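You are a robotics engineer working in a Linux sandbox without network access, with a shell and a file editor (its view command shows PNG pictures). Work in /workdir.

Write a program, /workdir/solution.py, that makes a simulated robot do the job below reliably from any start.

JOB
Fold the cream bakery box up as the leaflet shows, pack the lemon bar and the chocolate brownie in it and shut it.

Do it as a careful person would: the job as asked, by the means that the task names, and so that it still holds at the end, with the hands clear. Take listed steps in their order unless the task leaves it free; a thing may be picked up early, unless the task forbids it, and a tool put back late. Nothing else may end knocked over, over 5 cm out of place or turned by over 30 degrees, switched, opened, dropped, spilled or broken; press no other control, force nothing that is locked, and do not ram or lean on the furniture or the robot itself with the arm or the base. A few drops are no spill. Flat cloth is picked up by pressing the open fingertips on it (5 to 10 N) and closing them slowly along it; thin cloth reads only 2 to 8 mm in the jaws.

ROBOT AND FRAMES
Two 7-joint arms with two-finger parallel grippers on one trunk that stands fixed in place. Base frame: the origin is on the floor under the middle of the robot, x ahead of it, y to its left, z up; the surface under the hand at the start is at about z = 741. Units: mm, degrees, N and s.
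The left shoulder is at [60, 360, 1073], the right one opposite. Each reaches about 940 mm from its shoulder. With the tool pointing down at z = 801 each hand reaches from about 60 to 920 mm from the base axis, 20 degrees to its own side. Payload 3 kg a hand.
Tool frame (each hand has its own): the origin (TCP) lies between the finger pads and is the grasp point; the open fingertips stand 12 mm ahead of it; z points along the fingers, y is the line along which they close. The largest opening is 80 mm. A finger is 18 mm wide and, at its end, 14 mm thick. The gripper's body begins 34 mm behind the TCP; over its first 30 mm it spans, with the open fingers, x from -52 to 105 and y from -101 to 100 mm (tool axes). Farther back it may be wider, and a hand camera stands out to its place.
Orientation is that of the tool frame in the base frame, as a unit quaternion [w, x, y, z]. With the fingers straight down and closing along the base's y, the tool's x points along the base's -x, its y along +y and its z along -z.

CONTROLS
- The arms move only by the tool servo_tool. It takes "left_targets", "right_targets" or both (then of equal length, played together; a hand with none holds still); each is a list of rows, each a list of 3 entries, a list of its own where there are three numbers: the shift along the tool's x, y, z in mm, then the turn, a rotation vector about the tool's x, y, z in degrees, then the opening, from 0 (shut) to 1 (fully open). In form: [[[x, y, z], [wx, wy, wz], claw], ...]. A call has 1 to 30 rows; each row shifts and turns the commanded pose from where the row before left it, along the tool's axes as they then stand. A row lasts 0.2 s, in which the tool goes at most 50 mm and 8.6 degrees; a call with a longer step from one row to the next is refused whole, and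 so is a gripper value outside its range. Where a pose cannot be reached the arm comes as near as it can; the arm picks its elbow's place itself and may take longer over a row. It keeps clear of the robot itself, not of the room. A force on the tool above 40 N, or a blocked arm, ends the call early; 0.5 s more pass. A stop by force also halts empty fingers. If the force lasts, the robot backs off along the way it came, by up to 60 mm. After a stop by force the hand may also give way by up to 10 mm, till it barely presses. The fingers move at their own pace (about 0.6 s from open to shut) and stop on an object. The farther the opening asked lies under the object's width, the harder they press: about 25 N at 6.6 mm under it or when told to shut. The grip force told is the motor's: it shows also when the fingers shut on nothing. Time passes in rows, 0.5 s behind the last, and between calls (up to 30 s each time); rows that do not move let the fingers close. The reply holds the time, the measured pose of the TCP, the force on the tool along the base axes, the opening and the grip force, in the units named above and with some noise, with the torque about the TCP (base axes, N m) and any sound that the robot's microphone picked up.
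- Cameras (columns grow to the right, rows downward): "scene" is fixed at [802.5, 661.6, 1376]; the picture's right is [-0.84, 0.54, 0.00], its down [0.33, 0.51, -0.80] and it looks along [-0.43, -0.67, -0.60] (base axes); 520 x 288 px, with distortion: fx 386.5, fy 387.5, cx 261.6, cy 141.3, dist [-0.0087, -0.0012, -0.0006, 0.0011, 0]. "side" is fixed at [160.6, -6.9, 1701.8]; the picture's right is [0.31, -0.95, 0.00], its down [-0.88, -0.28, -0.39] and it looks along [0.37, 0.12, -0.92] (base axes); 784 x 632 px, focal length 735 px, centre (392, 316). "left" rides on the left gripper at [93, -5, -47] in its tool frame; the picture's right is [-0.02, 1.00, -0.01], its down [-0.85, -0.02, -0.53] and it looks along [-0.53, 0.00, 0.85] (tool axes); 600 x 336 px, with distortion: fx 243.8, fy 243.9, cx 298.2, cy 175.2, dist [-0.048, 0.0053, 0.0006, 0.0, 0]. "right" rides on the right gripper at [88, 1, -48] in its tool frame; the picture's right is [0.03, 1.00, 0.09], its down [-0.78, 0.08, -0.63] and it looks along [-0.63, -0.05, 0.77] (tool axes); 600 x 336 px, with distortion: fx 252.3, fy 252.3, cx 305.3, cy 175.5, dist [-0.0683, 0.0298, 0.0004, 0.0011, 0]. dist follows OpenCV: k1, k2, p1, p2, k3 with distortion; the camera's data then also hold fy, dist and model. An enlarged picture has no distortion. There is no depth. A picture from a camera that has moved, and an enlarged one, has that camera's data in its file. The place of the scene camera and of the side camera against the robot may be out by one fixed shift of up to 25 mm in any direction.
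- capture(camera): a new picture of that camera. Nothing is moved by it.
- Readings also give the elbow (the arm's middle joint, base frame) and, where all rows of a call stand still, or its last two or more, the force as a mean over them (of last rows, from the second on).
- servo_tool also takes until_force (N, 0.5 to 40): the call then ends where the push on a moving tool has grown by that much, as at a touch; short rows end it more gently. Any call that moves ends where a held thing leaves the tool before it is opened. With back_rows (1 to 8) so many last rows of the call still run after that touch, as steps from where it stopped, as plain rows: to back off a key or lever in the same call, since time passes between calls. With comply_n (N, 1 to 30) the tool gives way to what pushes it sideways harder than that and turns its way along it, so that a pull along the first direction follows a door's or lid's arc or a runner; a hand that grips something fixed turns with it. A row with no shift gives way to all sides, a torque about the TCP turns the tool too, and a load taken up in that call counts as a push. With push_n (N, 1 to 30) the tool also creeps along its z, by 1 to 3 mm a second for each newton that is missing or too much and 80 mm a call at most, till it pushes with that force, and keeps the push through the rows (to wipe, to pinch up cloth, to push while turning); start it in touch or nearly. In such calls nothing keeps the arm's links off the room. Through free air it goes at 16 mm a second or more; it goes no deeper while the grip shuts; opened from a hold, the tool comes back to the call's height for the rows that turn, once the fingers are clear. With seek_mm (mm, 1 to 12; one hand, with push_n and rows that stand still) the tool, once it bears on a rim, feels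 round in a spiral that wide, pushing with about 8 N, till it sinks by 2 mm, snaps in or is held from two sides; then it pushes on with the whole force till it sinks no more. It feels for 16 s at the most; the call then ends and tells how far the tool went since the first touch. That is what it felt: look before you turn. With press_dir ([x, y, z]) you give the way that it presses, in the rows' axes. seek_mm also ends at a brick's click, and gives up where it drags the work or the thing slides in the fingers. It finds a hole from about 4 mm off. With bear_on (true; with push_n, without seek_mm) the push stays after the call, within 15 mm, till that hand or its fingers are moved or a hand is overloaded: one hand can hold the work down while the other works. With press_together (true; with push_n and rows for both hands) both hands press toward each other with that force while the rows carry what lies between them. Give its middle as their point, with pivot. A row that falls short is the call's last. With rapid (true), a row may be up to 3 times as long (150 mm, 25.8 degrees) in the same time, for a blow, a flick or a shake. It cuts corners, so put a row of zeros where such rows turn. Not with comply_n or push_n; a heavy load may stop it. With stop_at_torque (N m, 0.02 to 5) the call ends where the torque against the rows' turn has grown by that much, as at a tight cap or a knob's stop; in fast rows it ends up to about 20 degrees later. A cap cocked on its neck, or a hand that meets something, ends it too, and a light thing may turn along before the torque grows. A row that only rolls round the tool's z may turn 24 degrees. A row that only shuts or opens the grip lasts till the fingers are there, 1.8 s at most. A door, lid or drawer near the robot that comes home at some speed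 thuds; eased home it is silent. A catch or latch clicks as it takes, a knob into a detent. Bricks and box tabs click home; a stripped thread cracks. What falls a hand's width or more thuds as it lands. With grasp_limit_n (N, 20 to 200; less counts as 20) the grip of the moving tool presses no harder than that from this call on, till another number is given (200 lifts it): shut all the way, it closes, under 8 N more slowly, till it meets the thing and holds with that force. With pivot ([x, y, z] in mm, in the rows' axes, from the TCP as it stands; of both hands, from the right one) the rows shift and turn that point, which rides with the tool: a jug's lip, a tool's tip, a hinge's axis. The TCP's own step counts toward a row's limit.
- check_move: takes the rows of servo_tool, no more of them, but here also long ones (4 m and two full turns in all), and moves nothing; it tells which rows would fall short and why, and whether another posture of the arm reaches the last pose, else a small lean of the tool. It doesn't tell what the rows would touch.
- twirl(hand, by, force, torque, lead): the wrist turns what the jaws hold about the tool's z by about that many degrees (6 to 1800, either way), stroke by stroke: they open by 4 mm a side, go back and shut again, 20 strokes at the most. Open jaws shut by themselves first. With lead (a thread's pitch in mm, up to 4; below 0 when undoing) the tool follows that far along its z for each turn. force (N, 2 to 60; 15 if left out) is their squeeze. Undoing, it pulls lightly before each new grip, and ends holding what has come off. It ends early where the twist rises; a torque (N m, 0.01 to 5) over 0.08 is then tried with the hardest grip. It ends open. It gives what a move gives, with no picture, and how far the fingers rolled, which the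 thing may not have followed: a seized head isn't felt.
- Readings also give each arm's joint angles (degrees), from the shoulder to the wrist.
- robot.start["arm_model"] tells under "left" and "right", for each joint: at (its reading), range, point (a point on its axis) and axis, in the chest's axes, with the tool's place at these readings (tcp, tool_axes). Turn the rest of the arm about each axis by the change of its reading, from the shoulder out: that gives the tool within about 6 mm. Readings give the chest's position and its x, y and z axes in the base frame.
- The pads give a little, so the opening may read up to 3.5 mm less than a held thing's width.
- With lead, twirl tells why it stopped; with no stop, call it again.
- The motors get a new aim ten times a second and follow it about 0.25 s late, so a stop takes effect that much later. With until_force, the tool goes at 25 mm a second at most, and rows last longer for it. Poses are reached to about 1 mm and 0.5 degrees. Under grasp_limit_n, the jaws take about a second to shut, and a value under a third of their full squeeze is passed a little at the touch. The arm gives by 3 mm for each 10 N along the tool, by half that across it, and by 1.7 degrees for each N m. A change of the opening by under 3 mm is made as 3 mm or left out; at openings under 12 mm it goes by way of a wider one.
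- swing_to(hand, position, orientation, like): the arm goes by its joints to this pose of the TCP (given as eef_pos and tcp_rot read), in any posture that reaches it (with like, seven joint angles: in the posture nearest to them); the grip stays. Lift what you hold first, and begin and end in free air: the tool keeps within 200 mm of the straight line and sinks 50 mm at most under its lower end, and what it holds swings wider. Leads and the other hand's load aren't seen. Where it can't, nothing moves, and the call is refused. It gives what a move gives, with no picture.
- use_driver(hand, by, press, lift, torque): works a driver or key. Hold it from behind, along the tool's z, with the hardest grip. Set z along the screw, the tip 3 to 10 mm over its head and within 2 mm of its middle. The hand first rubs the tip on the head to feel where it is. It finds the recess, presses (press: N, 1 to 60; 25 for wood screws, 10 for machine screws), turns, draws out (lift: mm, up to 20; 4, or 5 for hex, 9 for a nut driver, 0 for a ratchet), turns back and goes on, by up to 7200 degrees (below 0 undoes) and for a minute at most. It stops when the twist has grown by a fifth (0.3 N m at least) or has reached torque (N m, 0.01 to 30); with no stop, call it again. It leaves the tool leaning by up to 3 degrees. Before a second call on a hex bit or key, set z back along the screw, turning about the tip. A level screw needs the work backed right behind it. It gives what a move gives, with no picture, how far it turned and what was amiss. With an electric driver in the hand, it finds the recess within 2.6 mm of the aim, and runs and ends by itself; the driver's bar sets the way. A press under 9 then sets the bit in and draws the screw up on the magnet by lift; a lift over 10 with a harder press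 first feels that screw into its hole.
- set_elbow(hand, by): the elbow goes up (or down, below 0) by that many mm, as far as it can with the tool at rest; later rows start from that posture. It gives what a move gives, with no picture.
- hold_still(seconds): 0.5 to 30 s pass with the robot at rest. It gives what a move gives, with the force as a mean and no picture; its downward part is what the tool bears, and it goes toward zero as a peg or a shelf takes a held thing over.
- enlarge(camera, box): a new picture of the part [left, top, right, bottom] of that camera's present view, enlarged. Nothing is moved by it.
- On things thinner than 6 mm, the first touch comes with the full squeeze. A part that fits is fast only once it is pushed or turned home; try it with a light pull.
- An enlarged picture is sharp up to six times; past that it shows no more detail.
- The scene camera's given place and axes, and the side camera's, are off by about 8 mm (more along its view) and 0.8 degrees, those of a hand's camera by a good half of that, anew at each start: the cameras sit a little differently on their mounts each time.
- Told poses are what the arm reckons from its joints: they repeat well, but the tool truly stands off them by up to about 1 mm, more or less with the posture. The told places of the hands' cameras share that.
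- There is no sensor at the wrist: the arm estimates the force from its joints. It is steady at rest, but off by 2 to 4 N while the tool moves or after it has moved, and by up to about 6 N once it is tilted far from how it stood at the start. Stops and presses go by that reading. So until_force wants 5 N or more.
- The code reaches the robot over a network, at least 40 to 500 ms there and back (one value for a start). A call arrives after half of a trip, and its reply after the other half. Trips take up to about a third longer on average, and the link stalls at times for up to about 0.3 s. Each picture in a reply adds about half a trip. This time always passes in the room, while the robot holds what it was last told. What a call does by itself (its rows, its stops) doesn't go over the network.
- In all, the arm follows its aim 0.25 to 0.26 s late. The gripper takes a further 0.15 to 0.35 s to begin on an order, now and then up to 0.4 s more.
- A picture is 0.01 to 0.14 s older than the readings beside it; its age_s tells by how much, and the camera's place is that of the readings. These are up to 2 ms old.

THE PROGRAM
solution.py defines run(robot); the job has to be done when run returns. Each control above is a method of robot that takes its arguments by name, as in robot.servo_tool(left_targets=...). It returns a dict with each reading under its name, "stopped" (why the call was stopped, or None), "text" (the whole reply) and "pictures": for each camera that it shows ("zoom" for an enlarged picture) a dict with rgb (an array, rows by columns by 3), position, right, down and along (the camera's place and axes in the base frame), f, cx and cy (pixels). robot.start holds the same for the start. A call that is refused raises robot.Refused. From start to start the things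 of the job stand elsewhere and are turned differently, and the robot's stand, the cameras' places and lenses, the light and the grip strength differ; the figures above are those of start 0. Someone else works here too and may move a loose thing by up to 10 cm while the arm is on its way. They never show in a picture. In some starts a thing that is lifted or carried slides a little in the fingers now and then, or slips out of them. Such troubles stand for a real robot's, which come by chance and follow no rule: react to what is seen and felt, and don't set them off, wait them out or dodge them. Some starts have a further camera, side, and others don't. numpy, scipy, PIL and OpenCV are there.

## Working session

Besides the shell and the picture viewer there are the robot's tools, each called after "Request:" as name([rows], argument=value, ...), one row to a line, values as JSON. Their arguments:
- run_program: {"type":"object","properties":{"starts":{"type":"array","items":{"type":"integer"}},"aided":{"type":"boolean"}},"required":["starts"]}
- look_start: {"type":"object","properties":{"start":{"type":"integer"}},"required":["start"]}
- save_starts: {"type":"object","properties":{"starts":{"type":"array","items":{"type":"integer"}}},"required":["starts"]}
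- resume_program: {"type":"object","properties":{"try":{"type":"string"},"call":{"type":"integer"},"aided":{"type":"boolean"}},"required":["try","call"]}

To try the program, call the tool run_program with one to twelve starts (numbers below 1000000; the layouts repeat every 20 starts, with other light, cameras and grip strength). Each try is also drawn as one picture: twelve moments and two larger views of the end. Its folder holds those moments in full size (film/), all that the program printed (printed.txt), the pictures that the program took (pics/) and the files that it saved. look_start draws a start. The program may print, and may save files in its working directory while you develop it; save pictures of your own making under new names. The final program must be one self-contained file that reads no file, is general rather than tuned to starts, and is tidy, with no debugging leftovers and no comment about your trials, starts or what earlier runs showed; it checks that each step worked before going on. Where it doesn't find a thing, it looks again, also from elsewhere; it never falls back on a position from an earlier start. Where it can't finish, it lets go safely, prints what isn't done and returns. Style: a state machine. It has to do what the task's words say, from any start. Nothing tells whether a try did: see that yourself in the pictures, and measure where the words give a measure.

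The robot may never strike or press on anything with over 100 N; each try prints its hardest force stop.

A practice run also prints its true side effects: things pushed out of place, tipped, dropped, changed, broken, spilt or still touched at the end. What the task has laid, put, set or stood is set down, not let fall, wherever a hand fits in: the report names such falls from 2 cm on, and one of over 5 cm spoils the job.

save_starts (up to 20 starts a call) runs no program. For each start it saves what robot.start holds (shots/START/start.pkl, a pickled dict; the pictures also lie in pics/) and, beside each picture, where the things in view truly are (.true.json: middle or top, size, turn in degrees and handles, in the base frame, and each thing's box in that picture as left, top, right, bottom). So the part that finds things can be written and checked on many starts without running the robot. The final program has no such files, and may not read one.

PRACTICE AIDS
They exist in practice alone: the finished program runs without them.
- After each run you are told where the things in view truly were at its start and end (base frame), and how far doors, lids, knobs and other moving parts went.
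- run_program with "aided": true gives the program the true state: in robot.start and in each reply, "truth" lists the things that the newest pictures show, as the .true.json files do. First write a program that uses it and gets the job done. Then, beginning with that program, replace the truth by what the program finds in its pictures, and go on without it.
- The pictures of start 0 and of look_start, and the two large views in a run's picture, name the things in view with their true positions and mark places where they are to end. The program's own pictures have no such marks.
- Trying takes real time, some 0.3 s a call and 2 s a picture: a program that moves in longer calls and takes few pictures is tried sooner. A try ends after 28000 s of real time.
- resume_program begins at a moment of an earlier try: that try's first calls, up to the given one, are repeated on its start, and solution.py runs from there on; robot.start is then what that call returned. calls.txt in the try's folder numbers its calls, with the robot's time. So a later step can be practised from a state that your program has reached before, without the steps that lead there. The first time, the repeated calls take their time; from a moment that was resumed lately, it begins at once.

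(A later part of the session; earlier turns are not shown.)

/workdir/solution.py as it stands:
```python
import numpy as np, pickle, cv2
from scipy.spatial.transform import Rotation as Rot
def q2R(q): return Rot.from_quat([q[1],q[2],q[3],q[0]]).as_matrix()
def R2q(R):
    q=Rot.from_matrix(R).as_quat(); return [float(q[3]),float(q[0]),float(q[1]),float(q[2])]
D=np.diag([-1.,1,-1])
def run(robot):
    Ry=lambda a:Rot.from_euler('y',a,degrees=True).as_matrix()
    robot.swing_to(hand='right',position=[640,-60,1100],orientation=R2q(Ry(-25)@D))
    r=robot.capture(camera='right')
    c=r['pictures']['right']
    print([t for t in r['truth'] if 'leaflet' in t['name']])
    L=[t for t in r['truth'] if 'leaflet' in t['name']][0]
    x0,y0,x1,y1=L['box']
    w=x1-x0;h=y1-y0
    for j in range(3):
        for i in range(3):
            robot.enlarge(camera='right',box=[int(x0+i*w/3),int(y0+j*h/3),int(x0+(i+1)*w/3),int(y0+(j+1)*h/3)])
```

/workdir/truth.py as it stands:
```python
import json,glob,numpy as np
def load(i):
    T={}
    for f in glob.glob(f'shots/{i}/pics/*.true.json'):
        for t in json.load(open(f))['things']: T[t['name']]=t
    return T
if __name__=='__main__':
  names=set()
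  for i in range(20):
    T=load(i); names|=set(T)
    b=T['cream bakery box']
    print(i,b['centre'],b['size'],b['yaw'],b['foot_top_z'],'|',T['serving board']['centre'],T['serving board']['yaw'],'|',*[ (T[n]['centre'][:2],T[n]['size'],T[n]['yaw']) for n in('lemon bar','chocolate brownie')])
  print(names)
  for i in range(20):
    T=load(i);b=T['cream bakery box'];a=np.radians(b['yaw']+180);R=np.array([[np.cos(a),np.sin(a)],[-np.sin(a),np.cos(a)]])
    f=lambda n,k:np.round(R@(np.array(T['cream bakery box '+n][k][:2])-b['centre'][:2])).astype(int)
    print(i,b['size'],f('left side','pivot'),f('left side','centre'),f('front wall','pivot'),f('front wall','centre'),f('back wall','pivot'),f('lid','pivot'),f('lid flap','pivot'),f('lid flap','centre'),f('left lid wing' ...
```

View /workdir/runs/003_start13/pics/002_right.png

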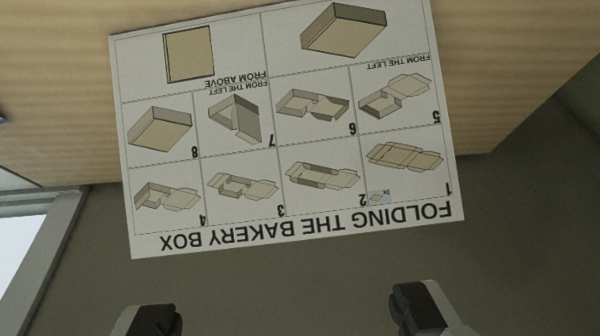

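```bash
cd /workdir; python3 - <<'E'
s=open('solution.py').read()
s=s[:s.index("    print([t")]+'''    for x,y in [(405,165),(322,178),(243,187),(166,196),(395,97),(313,108),(237,120),(160,130),(345,32),(190,55)]:
        robot.enlarge(camera='right',box=[x-55,y-31,x+55,y+31])
'''
open('solution.py','w').write(s)
E
```

```text
(no output)
```

Request:
run_program(starts=[13], aided=true)

```text
start 13: the program ran to its end; ended at 3 s after 12 calls; force stops 0; side effects: none; picture: runs/004_start13/film.png
truly, at the start (base frame, mm): cream bakery box middle [492.0, -90.0, 745.0], turned 164.0 degrees; lemon bar middle [450.0, 245.0, 767.0], turned 77.0 degrees; cream bakery box inside top [492.0, -91.0, 747.0], turned 164.0 degrees; chocolate brownie middle [532.0, 174.0, 767.0], turned 68.0 degrees; serving board middle [486.0, 206.0, 749.0], turned 48.0 degrees; cream bakery box left back ear middle [564.0, -212.0, 745.0], turned to 0.0 degrees (shut 90.0, open 0.0); cream bakery box left lid wing middle [528.0, -302.0, 745.0], turned to 0.0 degrees (shut 90.0, open 0.0); cream bakery box left side middle [591.0, -118.0, 745.0], turned to 0.0 degrees (shut 90.0, open 0.0); cream bakery box back wall middle [465.0, -184.0, 745.0], turned to -0.0 degrees (shut 90.0, open 0.0); bakery box leaflet middle [787.0, -66.0, 877.0], turned -82.0 degrees; cream bakery box lid middle [439.0, -273.0, 745.0], turned to 0.0 degrees (shut 90.0, open 0.0); cream bakery box inner wall middle [533.0, 52.0, 745.0], turned to 0.0 degrees (shut 90.0, open 0.0); cream bakery box left front ear middle [619.0, -22.0, 745.0], turned to -0.0 degrees (shut 90.0, open 0.0); cream bakery box lid flap middle [415.0, -359.0, 745.0], turned to 0.0 degrees (shut 90.0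, open 0.0); cream bakery box right front ear middle [421.0, 35.0, 745.0], turned to -0.0 degrees (shut 90.0, open 0.0); cream bakery box wall top middle [526.0, 29.0, 745.0], turned to -0.0 degrees (shut 90.0, open 0.0)
truly, at the end (base frame, mm): cream bakery box middle [492.0, -90.0, 745.0], turned 164.0 degrees; lemon bar middle [450.0, 245.0, 767.0], turned 77.0 degrees; cream bakery box inside top [492.0, -91.0, 747.0], turned 164.0 degrees; chocolate brownie middle [532.0, 174.0, 767.0], turned 68.0 degrees; serving board middle [486.0, 206.0, 749.0], turned 48.0 degrees; bakery box leaflet middle [787.0, -66.0, 877.0], turned -82.0 degrees; cream bakery box left front ear middle [619.0, -22.0, 745.0], turned to -0.0 degrees (shut 90.0, open 0.0); cream bakery box left side middle [591.0, -118.0, 745.0], turned to 0.0 degrees (shut 90.0, open 0.0); cream bakery box inner wall middle [533.0, 52.0, 745.0], turned to 0.0 degrees (shut 90.0, open 0.0); cream bakery box right front ear middle [421.0, 35.0, 745.0], turned to -0.0 degrees (shut 90.0, open 0.0); cream bakery box wall top middle [526.0, 29.0, 745.0], turned to -0.0 degrees (shut 90.0, open 0.0); cream bakery box front wall middle [519.0, 5.0, 745.0], turned to -0.0 degrees (shut 90.0, open 0.0); cream bakery box left back ear middle [564.0, -212.0, 745.0], turned to 0.0 degrees (shut 90.0, open 0.0); cream bakery box back wall middle [465.0, -184.0, 745.0], turned to -0.0 degrees (shut 90.0, open 0.0); cream bakery box right side middle [393.0, -61.0, 745.0], turned to 0.0 degrees (shut 90.0, open 0.0); cream bakery box left lid wing middle [528.0, -302.0, 745.0], turned to 0.0 degrees (shut 90.0, open 0.0)
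truly, parts that move: cream bakery box left back ear turns from 90 (shut) to 0 (open) degrees: 0 at the start, 0 to 0 on the way, 0 at the end; cream bakery box left lid wing turns from 90 (shut) to 0 (open) degrees: 0 at the start, 0 to 0 on the way, 0 at the end; cream bakery box left side turns from 90 (shut) to 0 (open) degrees: 0 at the start, 0 to 0 on the way, 0 at the end; cream bakery box back wall turns from 90 (shut) to 0 (open) degrees: -0 at the start, -0 to -0 on the way, -0 at the end; cream bakery box lid turns from 90 (shut) to 0 (open) degrees: 0 at the start, 0 to 0 on the way, 0 at the end; cream bakery box inner wall turns from 90 (shut) to 0 (open) degrees: 0 at the start, 0 to 0 on the way, 0 at the end; cream bakery box left front ear turns from 90 (shut) to 0 (open) degrees: -0 at the start, -0 to -0 on the way, -0 at the end; cream bakery box lid flap turns from 90 (shut) to 0 (open) degrees: 0 at the start, 0 to 0 on the way, 0 at the end
```

```bash
cd /workdir; python3 -c "
import cv2,numpy as np,glob
f=sorted(glob.glob(sorted(glob.glob('runs/*'))[-1]+'/pics/*zoom.png'))
ims=[cv2.imread(x)[::-1,::-1] for x in f]
ims=[cv2.convertScaleAbs(i,alpha=1.5) for i in ims]
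ims+=[ims[0]*0]*2
cv2.imwrite('v/a.png',np.vstack([np.hstack(ims[k*3:k*3+3]) for k in range(4)]))
"
```

```text
(no output)
```

View /workdir/v/a.png

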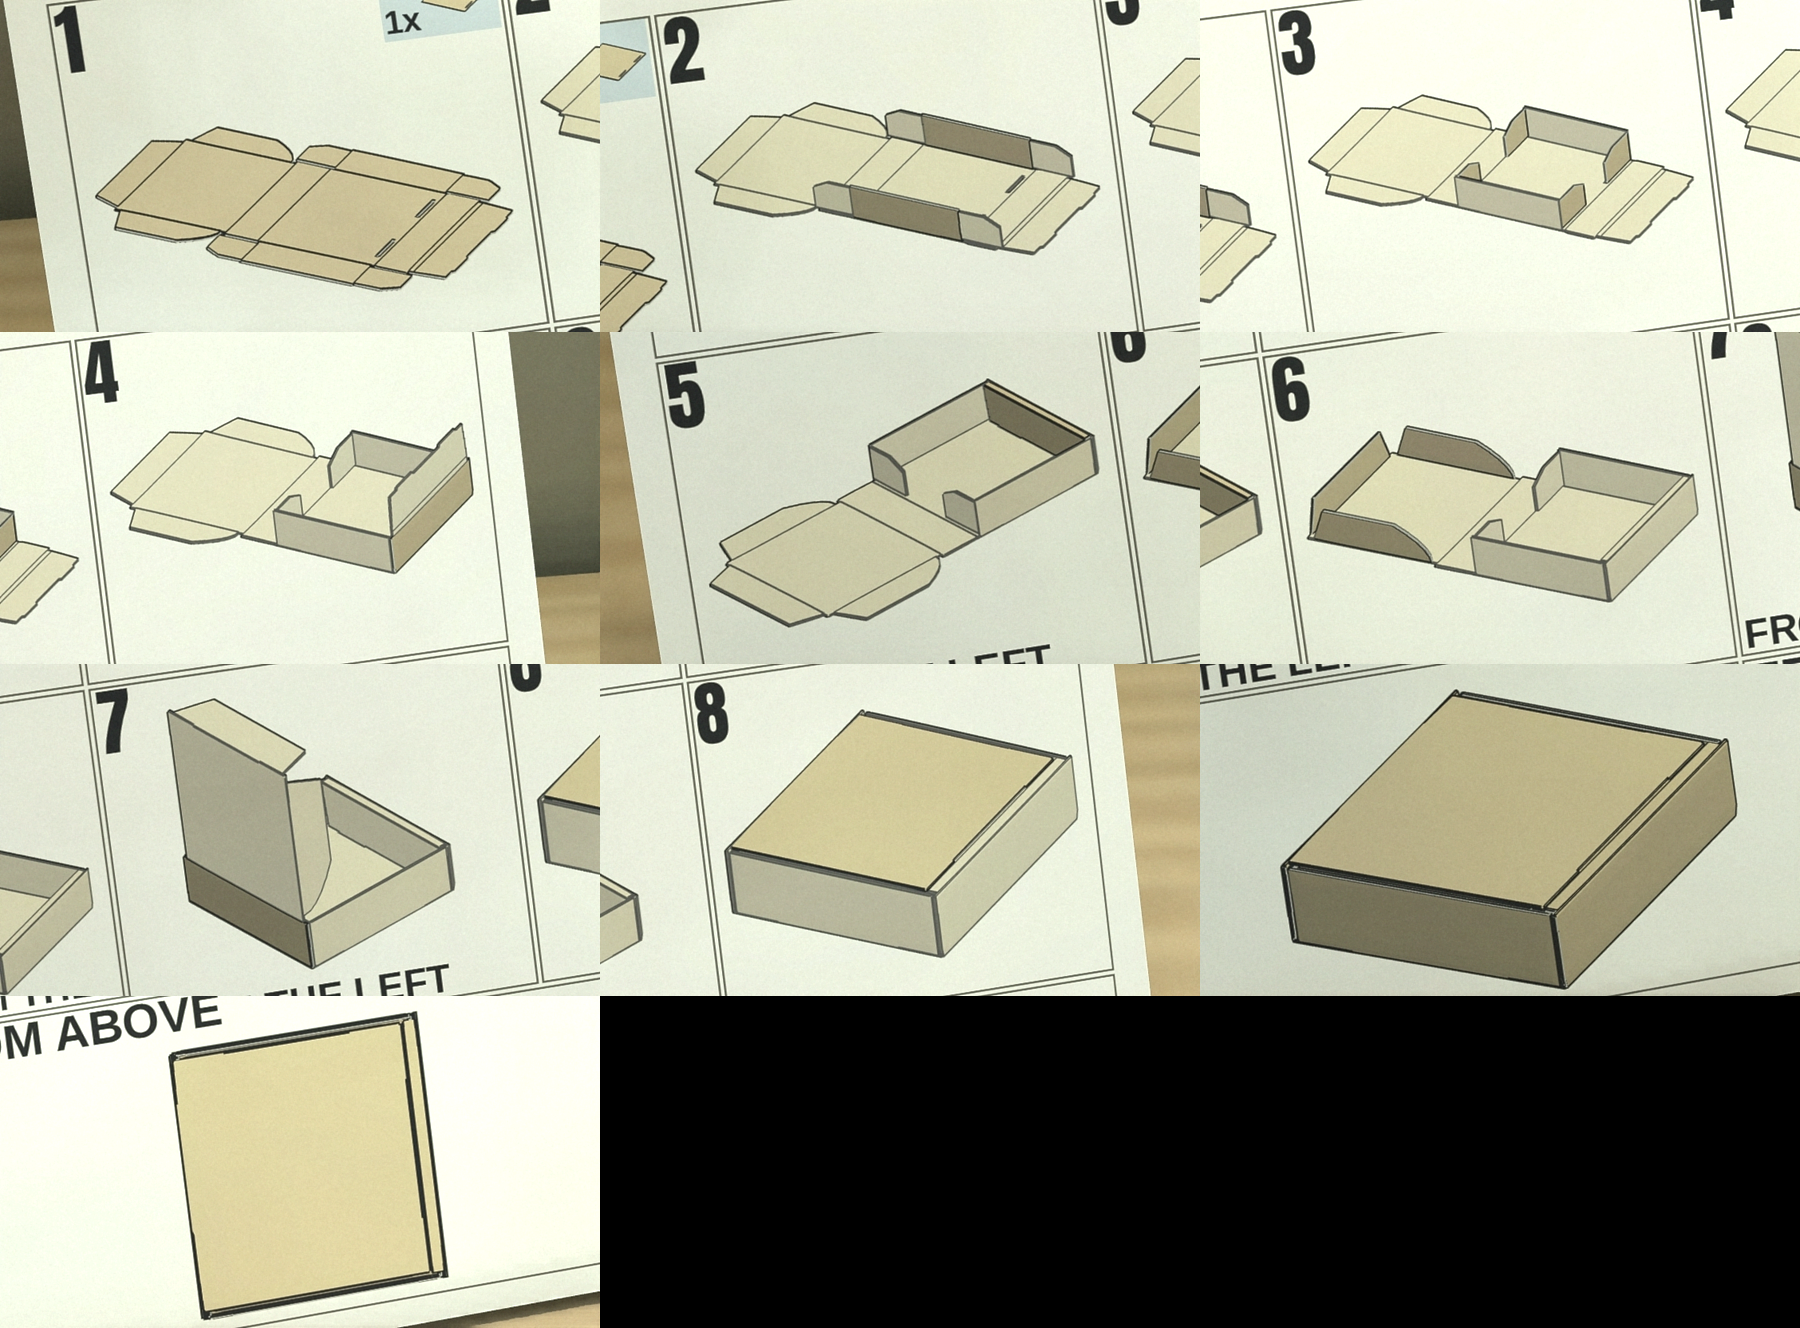

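```bash
cd /workdir
python3 -c "
import pkgutil;print(sorted(m.name for m in pkgutil.iter_modules() if 'site-packages' in str(m.module_finder)))"; which gcc g++ cc clang
cat > cam.py <<'E'
import json,cv2,numpy as np
def loadpic(p):
    c=json.load(open(p+'.json')); c={k:(np.array(v) if isinstance(v,list) else v) for k,v in c.items()}
    c['rgb']=cv2.imread(p+'.png')[:,:,::-1].copy(); return c
def project(c,P):
    d=np.asarray(P,float)-c['position']; z=d@c['along']; x=d@c['right']/z; y=d@c['down']/z
    if c.get('dist') is not None:
        k1,k2,p1,p2,k3=c['dist']; r=x*x+y*y; g=1+k1*r+k2*r*r+k3*r**3
        x,y=x*g+2*p1*x*y+p2*(r+2*x*x),y*g+p1*(r+2*y*y)+2*p2*x*y
    return np.stack([c['cx']+c['f']*x,c['cy']+c.get('fy',c['f'])*y],-1)
def rect(c,o,ex,ey,xr,yr,s):
    X,Y=np.meshgrid(np.arange(xr[0],xr[1],s),np.arange(yr[0],yr[1],s))
    P=np.asarray(o)+X[...,None]*ex+Y[...,None]*ey
    uv=project(c,P).astype(np.float32)
    return cv2.remap(c['rgb'],uv[...,0],uv[...,1],cv2.INTER_CUBIC)
E
cat > solution.py <<'E'
import numpy as np, pickle, cv2
from scipy.spatial.transform import Rotation as Rot
def R2q(R):
    q=Rot.from_matrix(R).as_quat(); return [float(q[3]),float(q[0]),float(q[1]),float(q[2])]
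D=np.diag([-1.,1,-1])
def run(robot):
    Ry=lambda a:Rot.from_euler('y',a,degrees=True).as_matrix()
    Rz=lambda a:Rot.from_euler('z',a,degrees=True).as_matrix()
    out=[]
    for y in (20,-130,-280):
        r=robot.swing_to(hand='right',position=[560,y,930],orientation=R2q(Ry(35)@D))
        print(list(r.keys()), list(r['pictures']))
        r=robot.capture(camera='right'); out.append(r['truth'])
        for b in ([150,0,450,168],[150,110,450,278]):
            robot.enlarge(camera='right',box=b)
    pickle.dump(out,open('truth.pkl','wb'))
    # look at the left fingers with the right camera
    robot.swing_to(hand='right',position=[520,-30,960],orientation=R2q(Rz(90)@Ry(-51)@D))
    for yaw in (0,-90):
        robot.swing_to(hand='left',position=[520,200,905],orientation=R2q(Rz(yaw)@D))
        for o in (0,1):
            r=robot.servo_tool(left_targets=[[[0,0,0],[0,0,0],o]]*3)
            print(list(r.keys()), list(r['pictures']))
            r=robot.capture(camera='right');c=r['pictures']['right']
            d=np.array([520,200,915])-c['position'];u=c['cx']+c['f']*(d@c['right'])/(d@c['along']);v=c['cy']+c['f']*(d@c['down'])/(d@c['along'])
            robot.enlarge(camera='right',box=[int(u-70),int(v-39),int(u+70),int(v+39)])
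    print(r['text'])
E
```

```text
['OpenGL', 'PIL', 'absl', 'etils', 'fsspec', 'glfw', 'importlib_resources', 'mujoco', 'numpy', 'scipy', 'typing_extensions', 'zipp']which: no gcc in (/usr/local/sbin:/usr/local/bin:/usr/sbin:/usr/bin:/sbin:/bin)
which: no g++ in (/usr/local/sbin:/usr/local/bin:/usr/sbin:/usr/bin:/sbin:/bin)
which: no cc in (/usr/local/sbin:/usr/local/bin:/usr/sbin:/usr/bin:/sbin:/bin)
which: no clang in (/usr/local/sbin:/usr/local/bin:/usr/sbin:/usr/bin:/sbin:/bin)
```

Request:
run_program(starts=[15], aided=true)

```text
start 15: the program ran to its end; ended at 27 s after 27 calls; force stops 0; side effects: none; picture: runs/005_start15/film.png
truly, at the start (base frame, mm): cream bakery box middle [450.0, -79.0, 733.0], turned 180.0 degrees; lemon bar middle [476.0, 185.0, 755.0], turned -126.0 degrees; cream bakery box inside top [450.0, -81.0, 734.0], turned 180.0 degrees; chocolate brownie middle [375.0, 212.0, 755.0], turned -85.0 degrees; serving board middle [424.0, 183.0, 736.0], turned -105.0 degrees; cream bakery box left lid wing middle [543.0, -273.0, 733.0], turned to 0.0 degrees (shut 90.0, open 0.0); cream bakery box left back ear middle [552.0, -177.0, 733.0], turned to 0.0 degrees (shut 90.0, open 0.0); cream bakery box inner wall middle [450.0, 69.0, 733.0], turned to 0.0 degrees (shut 90.0, open 0.0); cream bakery box lid middle [449.0, -270.0, 733.0], turned to 0.0 degrees (shut 90.0, open 0.0); cream bakery box back wall middle [449.0, -177.0, 733.0], turned to -0.0 degrees (shut 90.0, open 0.0); cream bakery box wall top middle [450.0, 44.0, 733.0], turned to -0.0 degrees (shut 90.0, open 0.0); cream bakery box lid flap middle [449.0, -359.0, 733.0], turned to 0.0 degrees (shut 90.0, open 0.0); cream bakery box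 left side middle [553.0, -79.0, 733.0], turned to 0.0 degrees (shut 90.0, open 0.0); cream bakery box left front ear middle [553.0, 21.0, 733.0], turned to -0.0 degrees (shut 90.0, open 0.0); cream bakery box front wall middle [450.0, 19.0, 733.0], turned to -0.0 degrees (shut 90.0, open 0.0); cream bakery box right lid wing middle [356.0, -273.0, 733.0], turned to 0.0 degrees (shut 90.0, open 0.0)
truly, at the end (base frame, mm): cream bakery box middle [450.0, -79.0, 733.0], turned 180.0 degrees; lemon bar middle [476.0, 185.0, 755.0], turned -126.0 degrees; cream bakery box inside top [450.0, -81.0, 734.0], turned 180.0 degrees; chocolate brownie middle [375.0, 212.0, 755.0], turned -85.0 degrees; serving board middle [424.0, 183.0, 736.0], turned -105.0 degrees; cream bakery box inner wall middle [450.0, 69.0, 733.0], turned to 0.0 degrees (shut 90.0, open 0.0); cream bakery box left side middle [553.0, -79.0, 733.0], turned to 0.0 degrees (shut 90.0, open 0.0); cream bakery box left front ear middle [553.0, 21.0, 733.0], turned to -0.0 degrees (shut 90.0, open 0.0); cream bakery box front wall middle [450.0, 19.0, 733.0], turned to -0.0 degrees (shut 90.0, open 0.0); cream bakery box wall top middle [450.0, 44.0, 733.0], turned to -0.0 degrees (shut 90.0, open 0.0); cream bakery box left back ear middle [552.0, -177.0, 733.0], turned to 0.0 degrees (shut 90.0, open 0.0); cream bakery box back wall middle [449.0, -177.0, 733.0], turned to -0.0 degrees (shut 90.0, open 0.0); cream bakery box right side middle [346.0, -79.0, 733.0], turned to 0.0 degrees (shut 90.0, open 0.0); cream bakery box right front ear middle [347.0, 22.0, 733.0], turned to -0.0 degrees (shut 90.0, open 0.0); bakery box leaflet middle [775.0, 23.0, 864.0], turned -80.0 degrees; cream bakery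 box right back ear middle [347.0, -176.0, 733.0], turned to 0.0 degrees (shut 90.0, open 0.0)
truly, parts that move: cream bakery box left lid wing turns from 90 (shut) to 0 (open) degrees: 0 at the start, 0 to 0 on the way, 0 at the end; cream bakery box left back ear turns from 90 (shut) to 0 (open) degrees: 0 at the start, 0 to 0 on the way, 0 at the end; cream bakery box inner wall turns from 90 (shut) to 0 (open) degrees: 0 at the start, 0 to 0 on the way, 0 at the end; cream bakery box lid turns from 90 (shut) to 0 (open) degrees: 0 at the start, 0 to 0 on the way, 0 at the end; cream bakery box back wall turns from 90 (shut) to 0 (open) degrees: -0 at the start, -0 to -0 on the way, -0 at the end; cream bakery box wall top turns from 90 (shut) to 0 (open) degrees: -0 at the start, -0 to -0 on the way, -0 at the end; cream bakery box lid flap turns from 90 (shut) to 0 (open) degrees: 0 at the start, 0 to 0 on the way, 0 at the end; cream bakery box left side turns from 90 (shut) to 0 (open) degrees: 0 at the start, 0 to 0 on the way, 0 at the end
rce', 'left_moment', 'left_grip_width', 'left_gripper_force', 'left_joint angles', 'left_elbow', 'right_eef_pos', 'right_tcp_rot', 'right_force', 'right_moment', 'right_grip_width', 'right_gripper_force', 'right_joint angles', 'right_elbow', 'chest position', 'chest axes', 'truth', 'pictures'] []
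['stopped', 'text', 'time_s', 'left_eef_pos', 'left_tcp_rot', 'left_force', 'left_moment', 'left_grip_width', 'left_gripper_force', 'left_joint angles', 'left_elbow', 'right_eef_pos', 'right_tcp_rot', 'right_force', 'right_moment', 'right_grip_width', 'right_gripper_force', 'right_joint angles', 'right_elbow', 'chest position', 'chest axes', 'truth', 'pictures'] []
['stopped', 'text', 'time_s', 'left_eef_pos', 'left_tcp_rot', 'left_force', 'left_mean force', 'left_moment', 'left_grip_width', 'left_gripper_force', 'left_joint angles', 'left_elbow', 'right_eef_pos', 'right_tcp_rot', 'right_force', 'right_mean force', 'right_moment', 'right_grip_width', 'right_gripper_force', 'right_joint angles', 'right_elbow', "left joints allow a turn about the tool's z of", 'chest position', 'chest axes', 'truth', 'pictures'] []
['stopped', 'text', 'time_s', 'left_eef_pos', 'left_tcp_rot', 'left_force', 'left_mean force', 'left_moment', 'left_grip_width', 'left_gripper_force', 'left_joint angles', 'left_elbow', 'right_eef_pos', 'right_tcp_rot', 'right_force', 'right_mean force', 'right_moment', 'right_grip_width', 'right_gripper_force', 'right_joint angles', 'right_elbow', "left joints allow a turn about the tool's z of", 'chest position', 'chest axes', 'truth', 'pictures'] []
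['stopped', 'text', 'time_s', 'left_eef_pos', 'left_tcp_rot', 'left_force', 'left_mean force', 'left_moment', 'left_grip_width', 'left_gripper_force', 'left_joint angles', 'left_elbow', 'right_eef_pos', 'right_tcp_rot', 'right_force', 'right_mean force', 'right_moment', 'right_grip_width', 'right_gripper_force', 'right_joint angles', 'right_elbow', "left joints allow a turn about the tool's z of", 'chest position', 'chest axes', 'truth', 'pictures'] []
['stopped', 'text', 'time_s', 'left_eef_pos', 'left_tcp_rot', 'left_force', 'left_mean force', 'left_moment', 'left_grip_width', 'left_gripper_force', 'left_joint angles', 'left_elbow', 'right_eef_pos', 'right_tcp_rot', 'right_force', 'right_mean force', 'right_moment', 'right_grip_width', 'right_gripper_force', 'right_joint angles', 'right_elbow', "left joints allow a turn about the tool's z of", 'chest position', 'chest axes', 'truth', 'pictures'] []
taken
```

```bash
cd /workdir; python3 -c "import mujoco;print(mujoco.__version__)"; ls runs/005_start15 runs/005_start15/pics | tr '\n' ' '; python3 - <<'E'
import glob,cv2,numpy as np,pickle
from cam import *
f=sorted(glob.glob('runs/005_start15/pics/*zoom.png'))
acc=None
for x in f[:6]:
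    c=loadpic(x[:-4])
    im=rect(c,[449.7,-79,734.2],np.array([0,-1,0.]),np.array([-1.,0,0]),(-190,320),(-140,140),0.28)
    m=cv2.erode((im.sum(2)>0).astype(np.uint8),np.ones((9,9)))>0
    if acc is None: acc=im*0
    acc[m]=im[m]
cv2.imwrite('v/a.png',acc[:,:,::-1])
ims=[cv2.imread(x)[::-1,::-1] for x in f[6:]]
cv2.imwrite('v/b.png',np.vstack([np.hstack(ims[:2]),np.hstack(ims[2:])]))
T={}
for tr in pickle.load(open('runs/005_start15/truth.pkl','rb')):
    for t in tr:T[t['name']]=t
for n,t in T.items():
    if 'pivot' in t: print(n[17:],*[np.array(t[k])[...,:2]-[450,-79] for k in ('pivot','centre','handles') if k in t])
E
```

```text
3.10.0
runs/005_start15: calls.txt film film.png pics printed.txt solution.py truth.pkl  runs/005_start15/pics: 000_left.json 000_left.png 000_right.json 000_right.png 000_scene.json 000_scene.png 000_side.json 000_side.png 002_right.json 002_right.png 003_zoom.json 003_zoom.png 004_zoom.json 004_zoom.png 006_right.json 006_right.png 007_zoom.json 007_zoom.png 008_zoom.json 008_zoom.png 011_right.json 011_right.png 012_zoom.json 012_zoom.png 013_zoom.json 013_zoom.png 018_right.json 018_right.png 019_zoom.json 019_zoom.png 022_right.json 022_right.png 023_zoom.json 023_zoom.png 027_right.json 027_right.png 028_zoom.json 028_zoom.png 030_right.json 030_right.png 031_zoom.json 031_zoom.png left front ear [103.  73.] [103. 100.] [[ 94. 121.]]
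left side [81.  0.] [103.   0.]
front wall [ 0. 77.] [ 0. 98.]
wall top [  0. 120.] [  0. 123.]
inner wall [  0. 127.] [  0. 148.] [[  0. 161.]]
left back ear [103. -73.] [102. -98.] [[  94. -116.]]
right front ear [-104.   73.] [-103.  101.] [[-99. 121.]]
back wall [  0. -76.] [ -1. -98.]
right side [-82.   0.] [-104.    0.]
right back ear [-104.  -73.] [-103.  -97.] [[ -99. -115.]]
left lid wing [  76. -191.] [  93. -194.] [[ 103. -204.]]
lid [  -1. -119.] [  -1. -191.]
lid flap [  -1. -262.] [  -1. -280.] [[  -1. -289.]]
right lid wing [ -78. -191.] [ -94. -194.] [[-105. -203.]]
```

View /workdir/v/a.png

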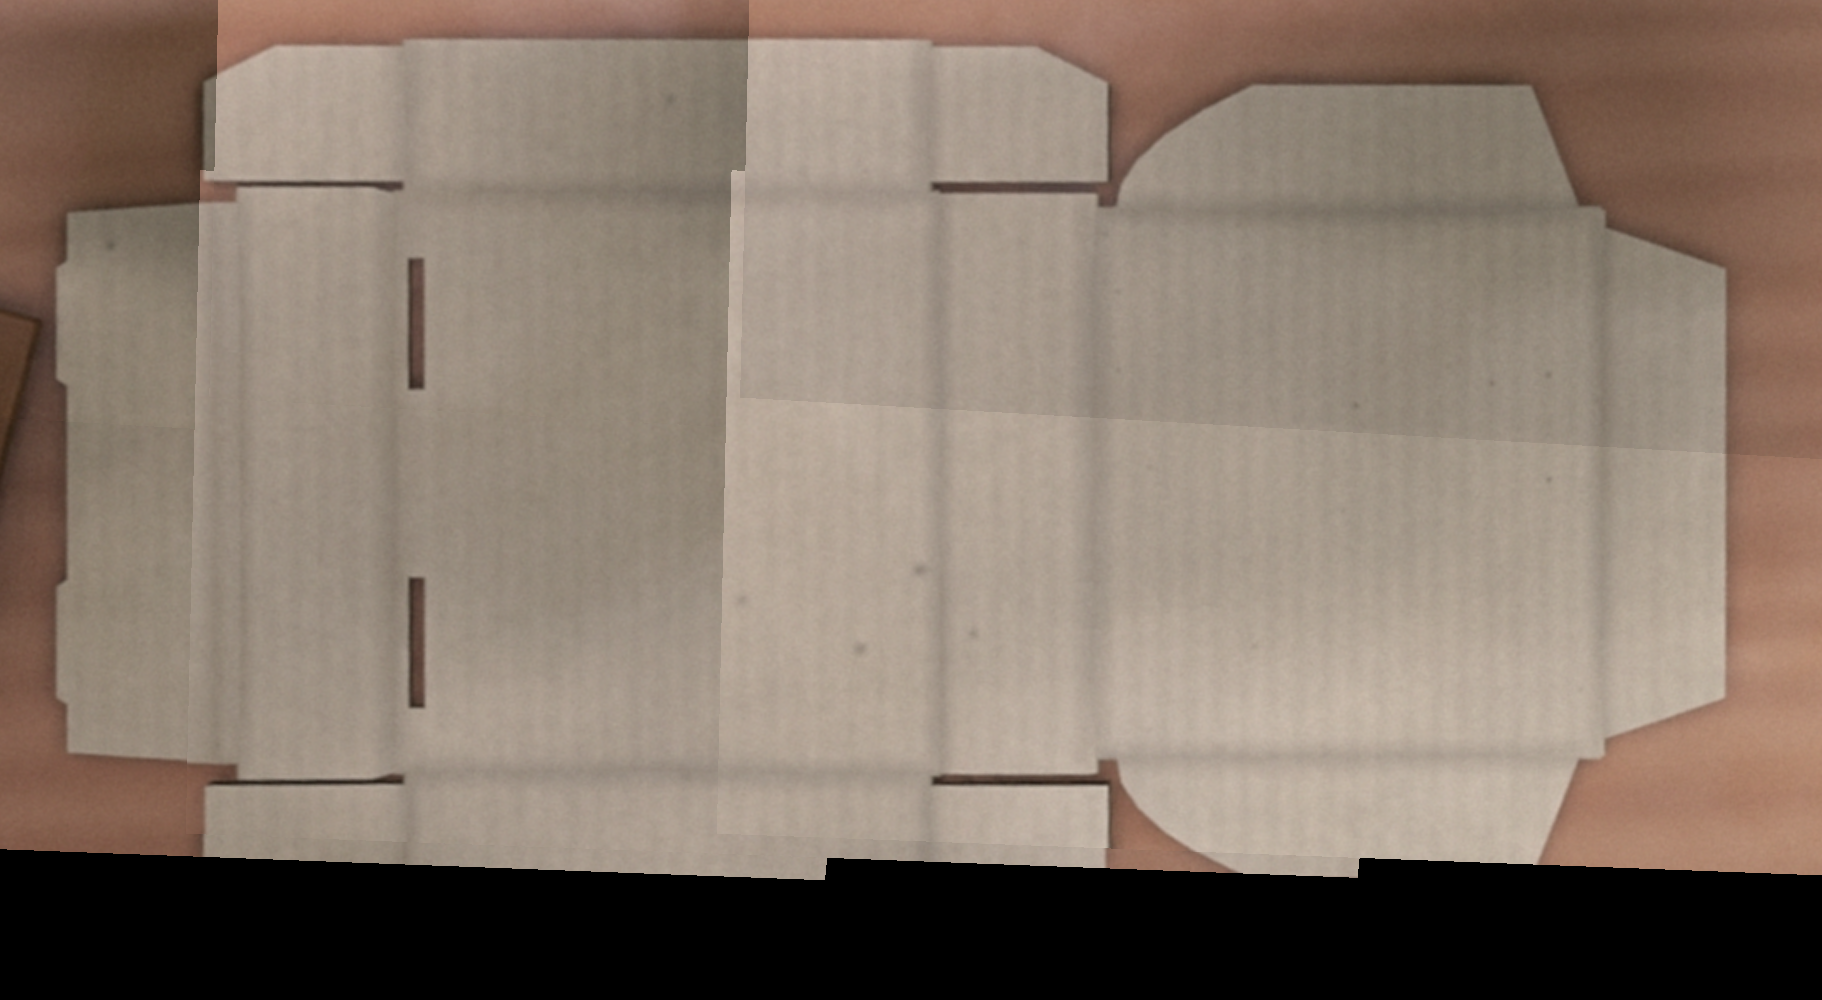

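View /workdir/v/b.png

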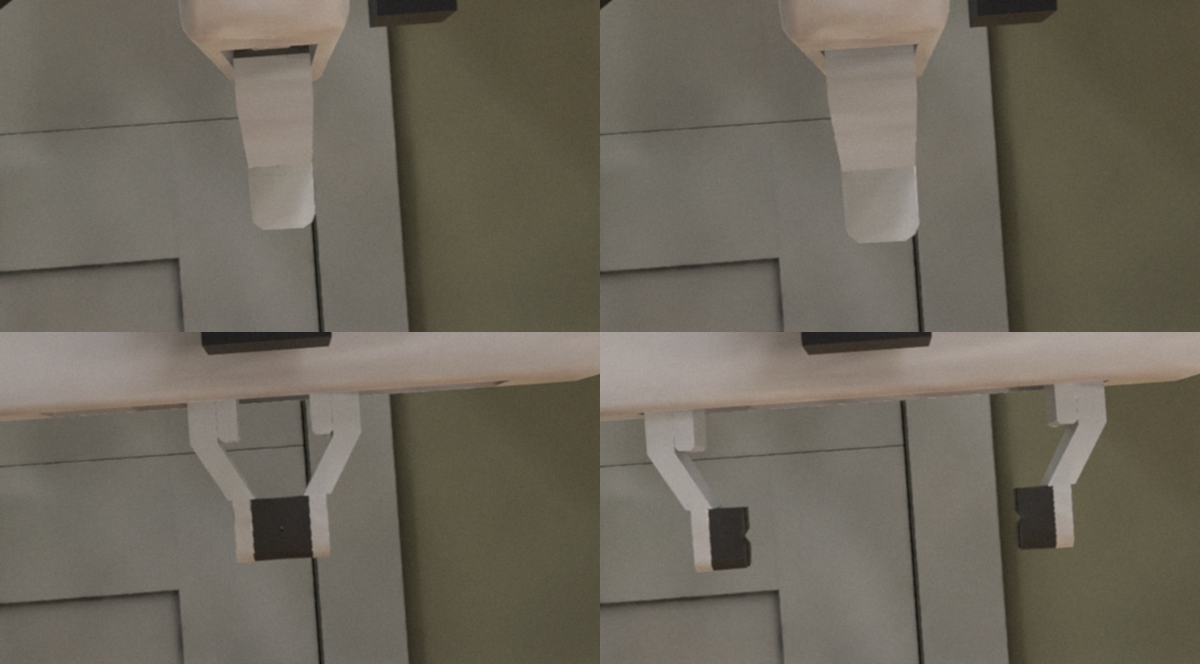

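```bash
cd /workdir
cat > lib.py <<'E'
import numpy as np, pickle, cv2
from scipy.spatial.transform import Rotation as Rot
HANDS=('left','right')
def rot(ax,a): return Rot.from_euler(ax,a,degrees=True).as_matrix()
DOWN=np.diag([-1.,1,-1])
def pose(p,R=np.eye(3)):
    T=np.eye(4);T[:3,:3]=R;T[:3,3]=p;return T
def q2R(q): return Rot.from_quat([q[1],q[2],q[3],q[0]]).as_matrix()
def R2q(R):
    q=Rot.from_matrix(R).as_quat(); return [float(q[3]),float(q[0]),float(q[1]),float(q[2])]
_log=open('log.txt','w')
def log(*a):
    print(*a,file=_log,flush=True)
np.set_printoptions(precision=1,suppress=True,linewidth=200)
SHORT={'left side':'Ls','right side':'Rs','left front ear':'Lfe','right front ear':'Rfe','left back ear':'Lbe','right back ear':'Rbe','front wall':'F','wall top':'T','inner wall':'I','back wall':'B','lid':'lid','lid flap':'flap','left lid wing':'Lw','right lid wing':'Rw'}
class Rig:
    def __init__(s,robot):
        s.robot=robot;s.r=robot.start;s.truth={};s.n=0
        s.cmd={h:s.meas(h) for h in HANDS}
        s.open={h:min(80,s.r[h+'_grip_width']) for h in HANDS}
        s.note(s.r);s.n=0;s.B=np.eye(4)
    def meas(s,h): return pose(s.r[h+'_eef_pos'],q2R(s.r[h+'_tcp_rot']))
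    def note(s,r):
        s.n+=1
        if 'left_eef_pos' in r: s.r=r
        s.now={t['name'].replace('cream bakery box ',''):t for t in r.get('truth',[])}
        s.truth.update(s.now)
    def truebox(s):
        b=s.truth['cream bakery box']
        return pose([*b['centre'][:2],b['foot_top_z'][0]],rot('z',b['yaw']+180))
    def ang(s):
        b=s.now.get('cream bakery box')
        return ' '.join(f"{v}={s.now[k]['now']:.0f}" for k,v in SHORT.items() if k in s.now and abs(s.now[k]['now'])>0.5)+(f" box{b['centre']} {b['yaw']} t{b['tilt']}" if b else '')
    def show(s,tag,*hands):
        Bi=np.linalg.inv(s.B);t=''
        for h in hands:
            m=s.meas(h)
            t+=f" {h[0]} p{(Bi@m)[:3,3]} e{Bi[:3,:3]@(m-s.cmd[h])[:3,3]} F{Bi[:3,:3]@s.r[h+'_force']} w{s.r[h+'_grip_width']}"
        log(s.n,f"{s.r['time_s']}s",tag,t,s.ang(),s.r['stopped'] or '',*[l for l in s.r['text'].split('\n') if 'sound' in l or 'click' in l or 'heard' in l])
    def cap(s,c):
        r=s.robot.capture(camera=c);s.note(r);return r['pictures'][c]
    def swing(s,h,T,**kw):
        s.note(s.robot.swing_to(hand=h,position=[float(x) for x in T[:3,3]],orientation=R2q(T[:3,:3]),**kw));s.cmd[h]=T.copy()
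    def hold(s,t): s.note(s.robot.hold_still(seconds=t))
    def play(s,paths,**kw):
        n=max(len(p) for p in paths.values())
        for k in range(0,n,30):
            args={}
            for h,p in paths.items():
                rows=[]
                for i in range(k,min(n,k+30)):
                    T,o=p[min(i,len(p)-1)]
                    D=np.linalg.inv(s.cmd[h])@T
                    rows.append([D[:3,3].tolist(),Rot.from_matrix(D[:3,:3]).as_rotvec(degrees=True).tolist(),float(np.clip(o/80,0,1))])
                    s.cmd[h]=T.copy();s.open[h]=o
                args[h+'_targets']=rows
            s.note(s.robot.servo_tool(**args,**kw))
            if s.r['stopped']:
                log('   stopped:',s.r['stopped'])
                for h in paths: s.cmd[h]=s.meas(h)
                return False
        return True
    def line(s,A,Bp,o0,o1,step=30,turn=7):
        rv=Rot.from_matrix(A[:3,:3].T@Bp[:3,:3]).as_rotvec()
        n=int(max(1,np.ceil(np.linalg.norm((Bp-A)[:3,3])/step),np.ceil(np.degrees(np.linalg.norm(rv))/turn)))
        return [(pose(A[:3,3]+(Bp-A)[:3,3]*k/n,A[:3,:3]@Rot.from_rotvec(rv*k/n).as_matrix()),o0+(o1-o0)*k/n) for k in range(1,n+1)]
    def path(s,h,Ts,o=None,step=30,turn=7):
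        A=s.cmd[h];p=[];o0=s.open[h] if o is None else o
        for T in Ts:
            o1=o0
            if isinstance(T,tuple): T,o1=T
            p+=s.line(A,T,o0,o1,step,turn);A=T;o0=o1
        return p
    def go(s,h,*Ts,o=None,step=30,turn=7,**kw):
        return s.play({h:s.path(h,Ts,o,step,turn)},**kw)
    def grip(s,h,o,**kw): return s.play({h:[(s.cmd[h],o)]*2},**kw)
    def at(s,p,R,tip=(0,0,12)):
        "pose whose tool point `tip` is at p (box frame) with orientation R (box frame)"
        return s.B@pose(np.array(p,float)-R@np.array(tip,float),R)
E
cat > e1.py <<'E'
def run(robot):
    g=Rig(robot);g.B=g.truebox();h='right'
    log(g.B)
    P=np.array([60,-380,0.])
    g.go(h,g.at(P+[0,0,150],DOWN),g.at(P+[0,0,8],DOWN),o=0);g.show('above',h)
    g.hold(1);g.show('hold',h)
    for z in (2,1,0,-1,-2,-3,-4,-5,-6):
        g.go(h,g.at(P+[0,0,z],DOWN),step=3);g.show(f'z{z}',h)
    g.hold(2);g.show('hold',h)
    g.grip(h,0);g.show('zero',h)
    g.grip('left',0);g.show('other',h)
    g.go(h,g.at(P+[0,0,10],DOWN));g.show('up',h)
    g.go(h,g.at(P+[0,0,-15],DOWN),step=2,until_force=6);g.show('until',h);log(g.r['text'])
    g.go(h,g.at(P+[0,0,10],DOWN));g.show('up',h)
    for ax,a in (('y',10),('y',20),('y',35),('y',-10),('x',8),('x',16),('x',-16)):
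        R=rot(ax,a)@DOWN
        tip=(-9*np.sign(a),0,12) if ax=='y' else (0,-14*np.sign(a),12)
        g.go(h,g.at(P+[0,0,8],R,tip));g.show(f'{ax}{a}',h)
        for z in (-4,-7):
            g.go(h,g.at(P+[0,0,z],R,tip),step=3);g.show(f'{ax}{a} z{z} tip{(np.linalg.inv(g.B)@g.meas(h)@[*tip,1])[2]:.2f}',h)
        g.go(h,g.at(P+[0,0,12],R,tip))
E
cat lib.py e1.py > solution.py
```

```text
(no output)
```

Request:
run_program(starts=[15], aided=true)

```text
start 15: the program ran to its end; ended at 54 s after 45 calls; force stops 1, the hardest at 40 N; side effects: none; picture: runs/006_start15/film.png
truly, at the start (base frame, mm): cream bakery box middle [450.0, -79.0, 733.0], turned 180.0 degrees; lemon bar middle [476.0, 185.0, 755.0], turned -126.0 degrees; cream bakery box inside top [450.0, -81.0, 734.0], turned 180.0 degrees; chocolate brownie middle [375.0, 212.0, 755.0], turned -85.0 degrees; serving board middle [424.0, 183.0, 736.0], turned -105.0 degrees; cream bakery box left lid wing middle [543.0, -273.0, 733.0], turned to 0.0 degrees (shut 90.0, open 0.0); cream bakery box left back ear middle [552.0, -177.0, 733.0], turned to 0.0 degrees (shut 90.0, open 0.0); cream bakery box inner wall middle [450.0, 69.0, 733.0], turned to 0.0 degrees (shut 90.0, open 0.0); cream bakery box lid middle [449.0, -270.0, 733.0], turned to 0.0 degrees (shut 90.0, open 0.0); cream bakery box back wall middle [449.0, -177.0, 733.0], turned to -0.0 degrees (shut 90.0, open 0.0); cream bakery box wall top middle [450.0, 44.0, 733.0], turned to -0.0 degrees (shut 90.0, open 0.0); cream bakery box lid flap middle [449.0, -359.0, 733.0], turned to 0.0 degrees (shut 90.0, open 0.0); cream bakery box left side middle [553.0, -79.0, 733.0], turned to 0.0 degrees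 (shut 90.0, open 0.0); cream bakery box left front ear middle [553.0, 21.0, 733.0], turned to -0.0 degrees (shut 90.0, open 0.0); cream bakery box front wall middle [450.0, 19.0, 733.0], turned to -0.0 degrees (shut 90.0, open 0.0); cream bakery box right lid wing middle [356.0, -273.0, 733.0], turned to 0.0 degrees (shut 90.0, open 0.0)
truly, at the end (base frame, mm): cream bakery box middle [450.0, -79.0, 733.0], turned 180.0 degrees; lemon bar middle [476.0, 185.0, 755.0], turned -126.0 degrees; cream bakery box inside top [450.0, -81.0, 734.0], turned 180.0 degrees; chocolate brownie middle [375.0, 212.0, 755.0], turned -85.0 degrees; cream bakery box lid flap middle [449.0, -359.0, 733.0], turned to 0.0 degrees (shut 90.0, open 0.0); cream bakery box left lid wing middle [543.0, -273.0, 733.0], turned to 0.0 degrees (shut 90.0, open 0.0); cream bakery box lid middle [449.0, -270.0, 733.0], turned to 0.0 degrees (shut 90.0, open 0.0); cream bakery box right lid wing middle [356.0, -273.0, 733.0], turned to 0.0 degrees (shut 90.0, open 0.0); striped tea towel middle [781.0, -576.0, 755.0], its own corners [[784.0, -608.0, 733.0], [885.0, -506.0, 741.0], [773.0, -522.0, 770.0], [634.0, -679.0, 733.0]], 21% lying open; serving board middle [424.0, 183.0, 736.0], turned -105.0 degrees; cream bakery box left back ear middle [552.0, -177.0, 733.0], turned to 0.0 degrees (shut 90.0, open 0.0); cream bakery box back wall middle [449.0, -177.0, 733.0], turned to -0.0 degrees (shut 90.0, open 0.0); cream bakery box right back ear middle [347.0, -176.0, 733.0], turned to 0.0 degrees (shut 90.0, open 0.0); cream bakery box inner wall middle [450.0, 69.0, 733.0], turned to 0.0 degrees (shut 90.0, open 0.0); cream bakery box wall top middle [450.0, 44.0, 733.0], turned to -0.0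 degrees (shut 90.0, open 0.0); cream bakery box left front ear middle [553.0, 21.0, 733.0], turned to -0.0 degrees (shut 90.0, open 0.0)
truly, parts that move: cream bakery box left lid wing turns from 90 (shut) to 0 (open) degrees: 0 at the start, 0 to 0 on the way, 0 at the end; cream bakery box left back ear turns from 90 (shut) to 0 (open) degrees: 0 at the start, 0 to 0 on the way, 0 at the end; cream bakery box inner wall turns from 90 (shut) to 0 (open) degrees: 0 at the start, 0 to 0 on the way, 0 at the end; cream bakery box lid turns from 90 (shut) to 0 (open) degrees: 0 at the start, 0 to 0 on the way, 0 at the end; cream bakery box back wall turns from 90 (shut) to 0 (open) degrees: -0 at the start, -0 to -0 on the way, -0 at the end; cream bakery box wall top turns from 90 (shut) to 0 (open) degrees: -0 at the start, -0 to -0 on the way, -0 at the end; cream bakery box lid flap turns from 90 (shut) to 0 (open) degrees: 0 at the start, 0 to 0 on the way, 0 at the end; cream bakery box left side turns from 90 (shut) to 0 (open) degrees: 0 at the start, 0 to 0 on the way, 0 at the end
```

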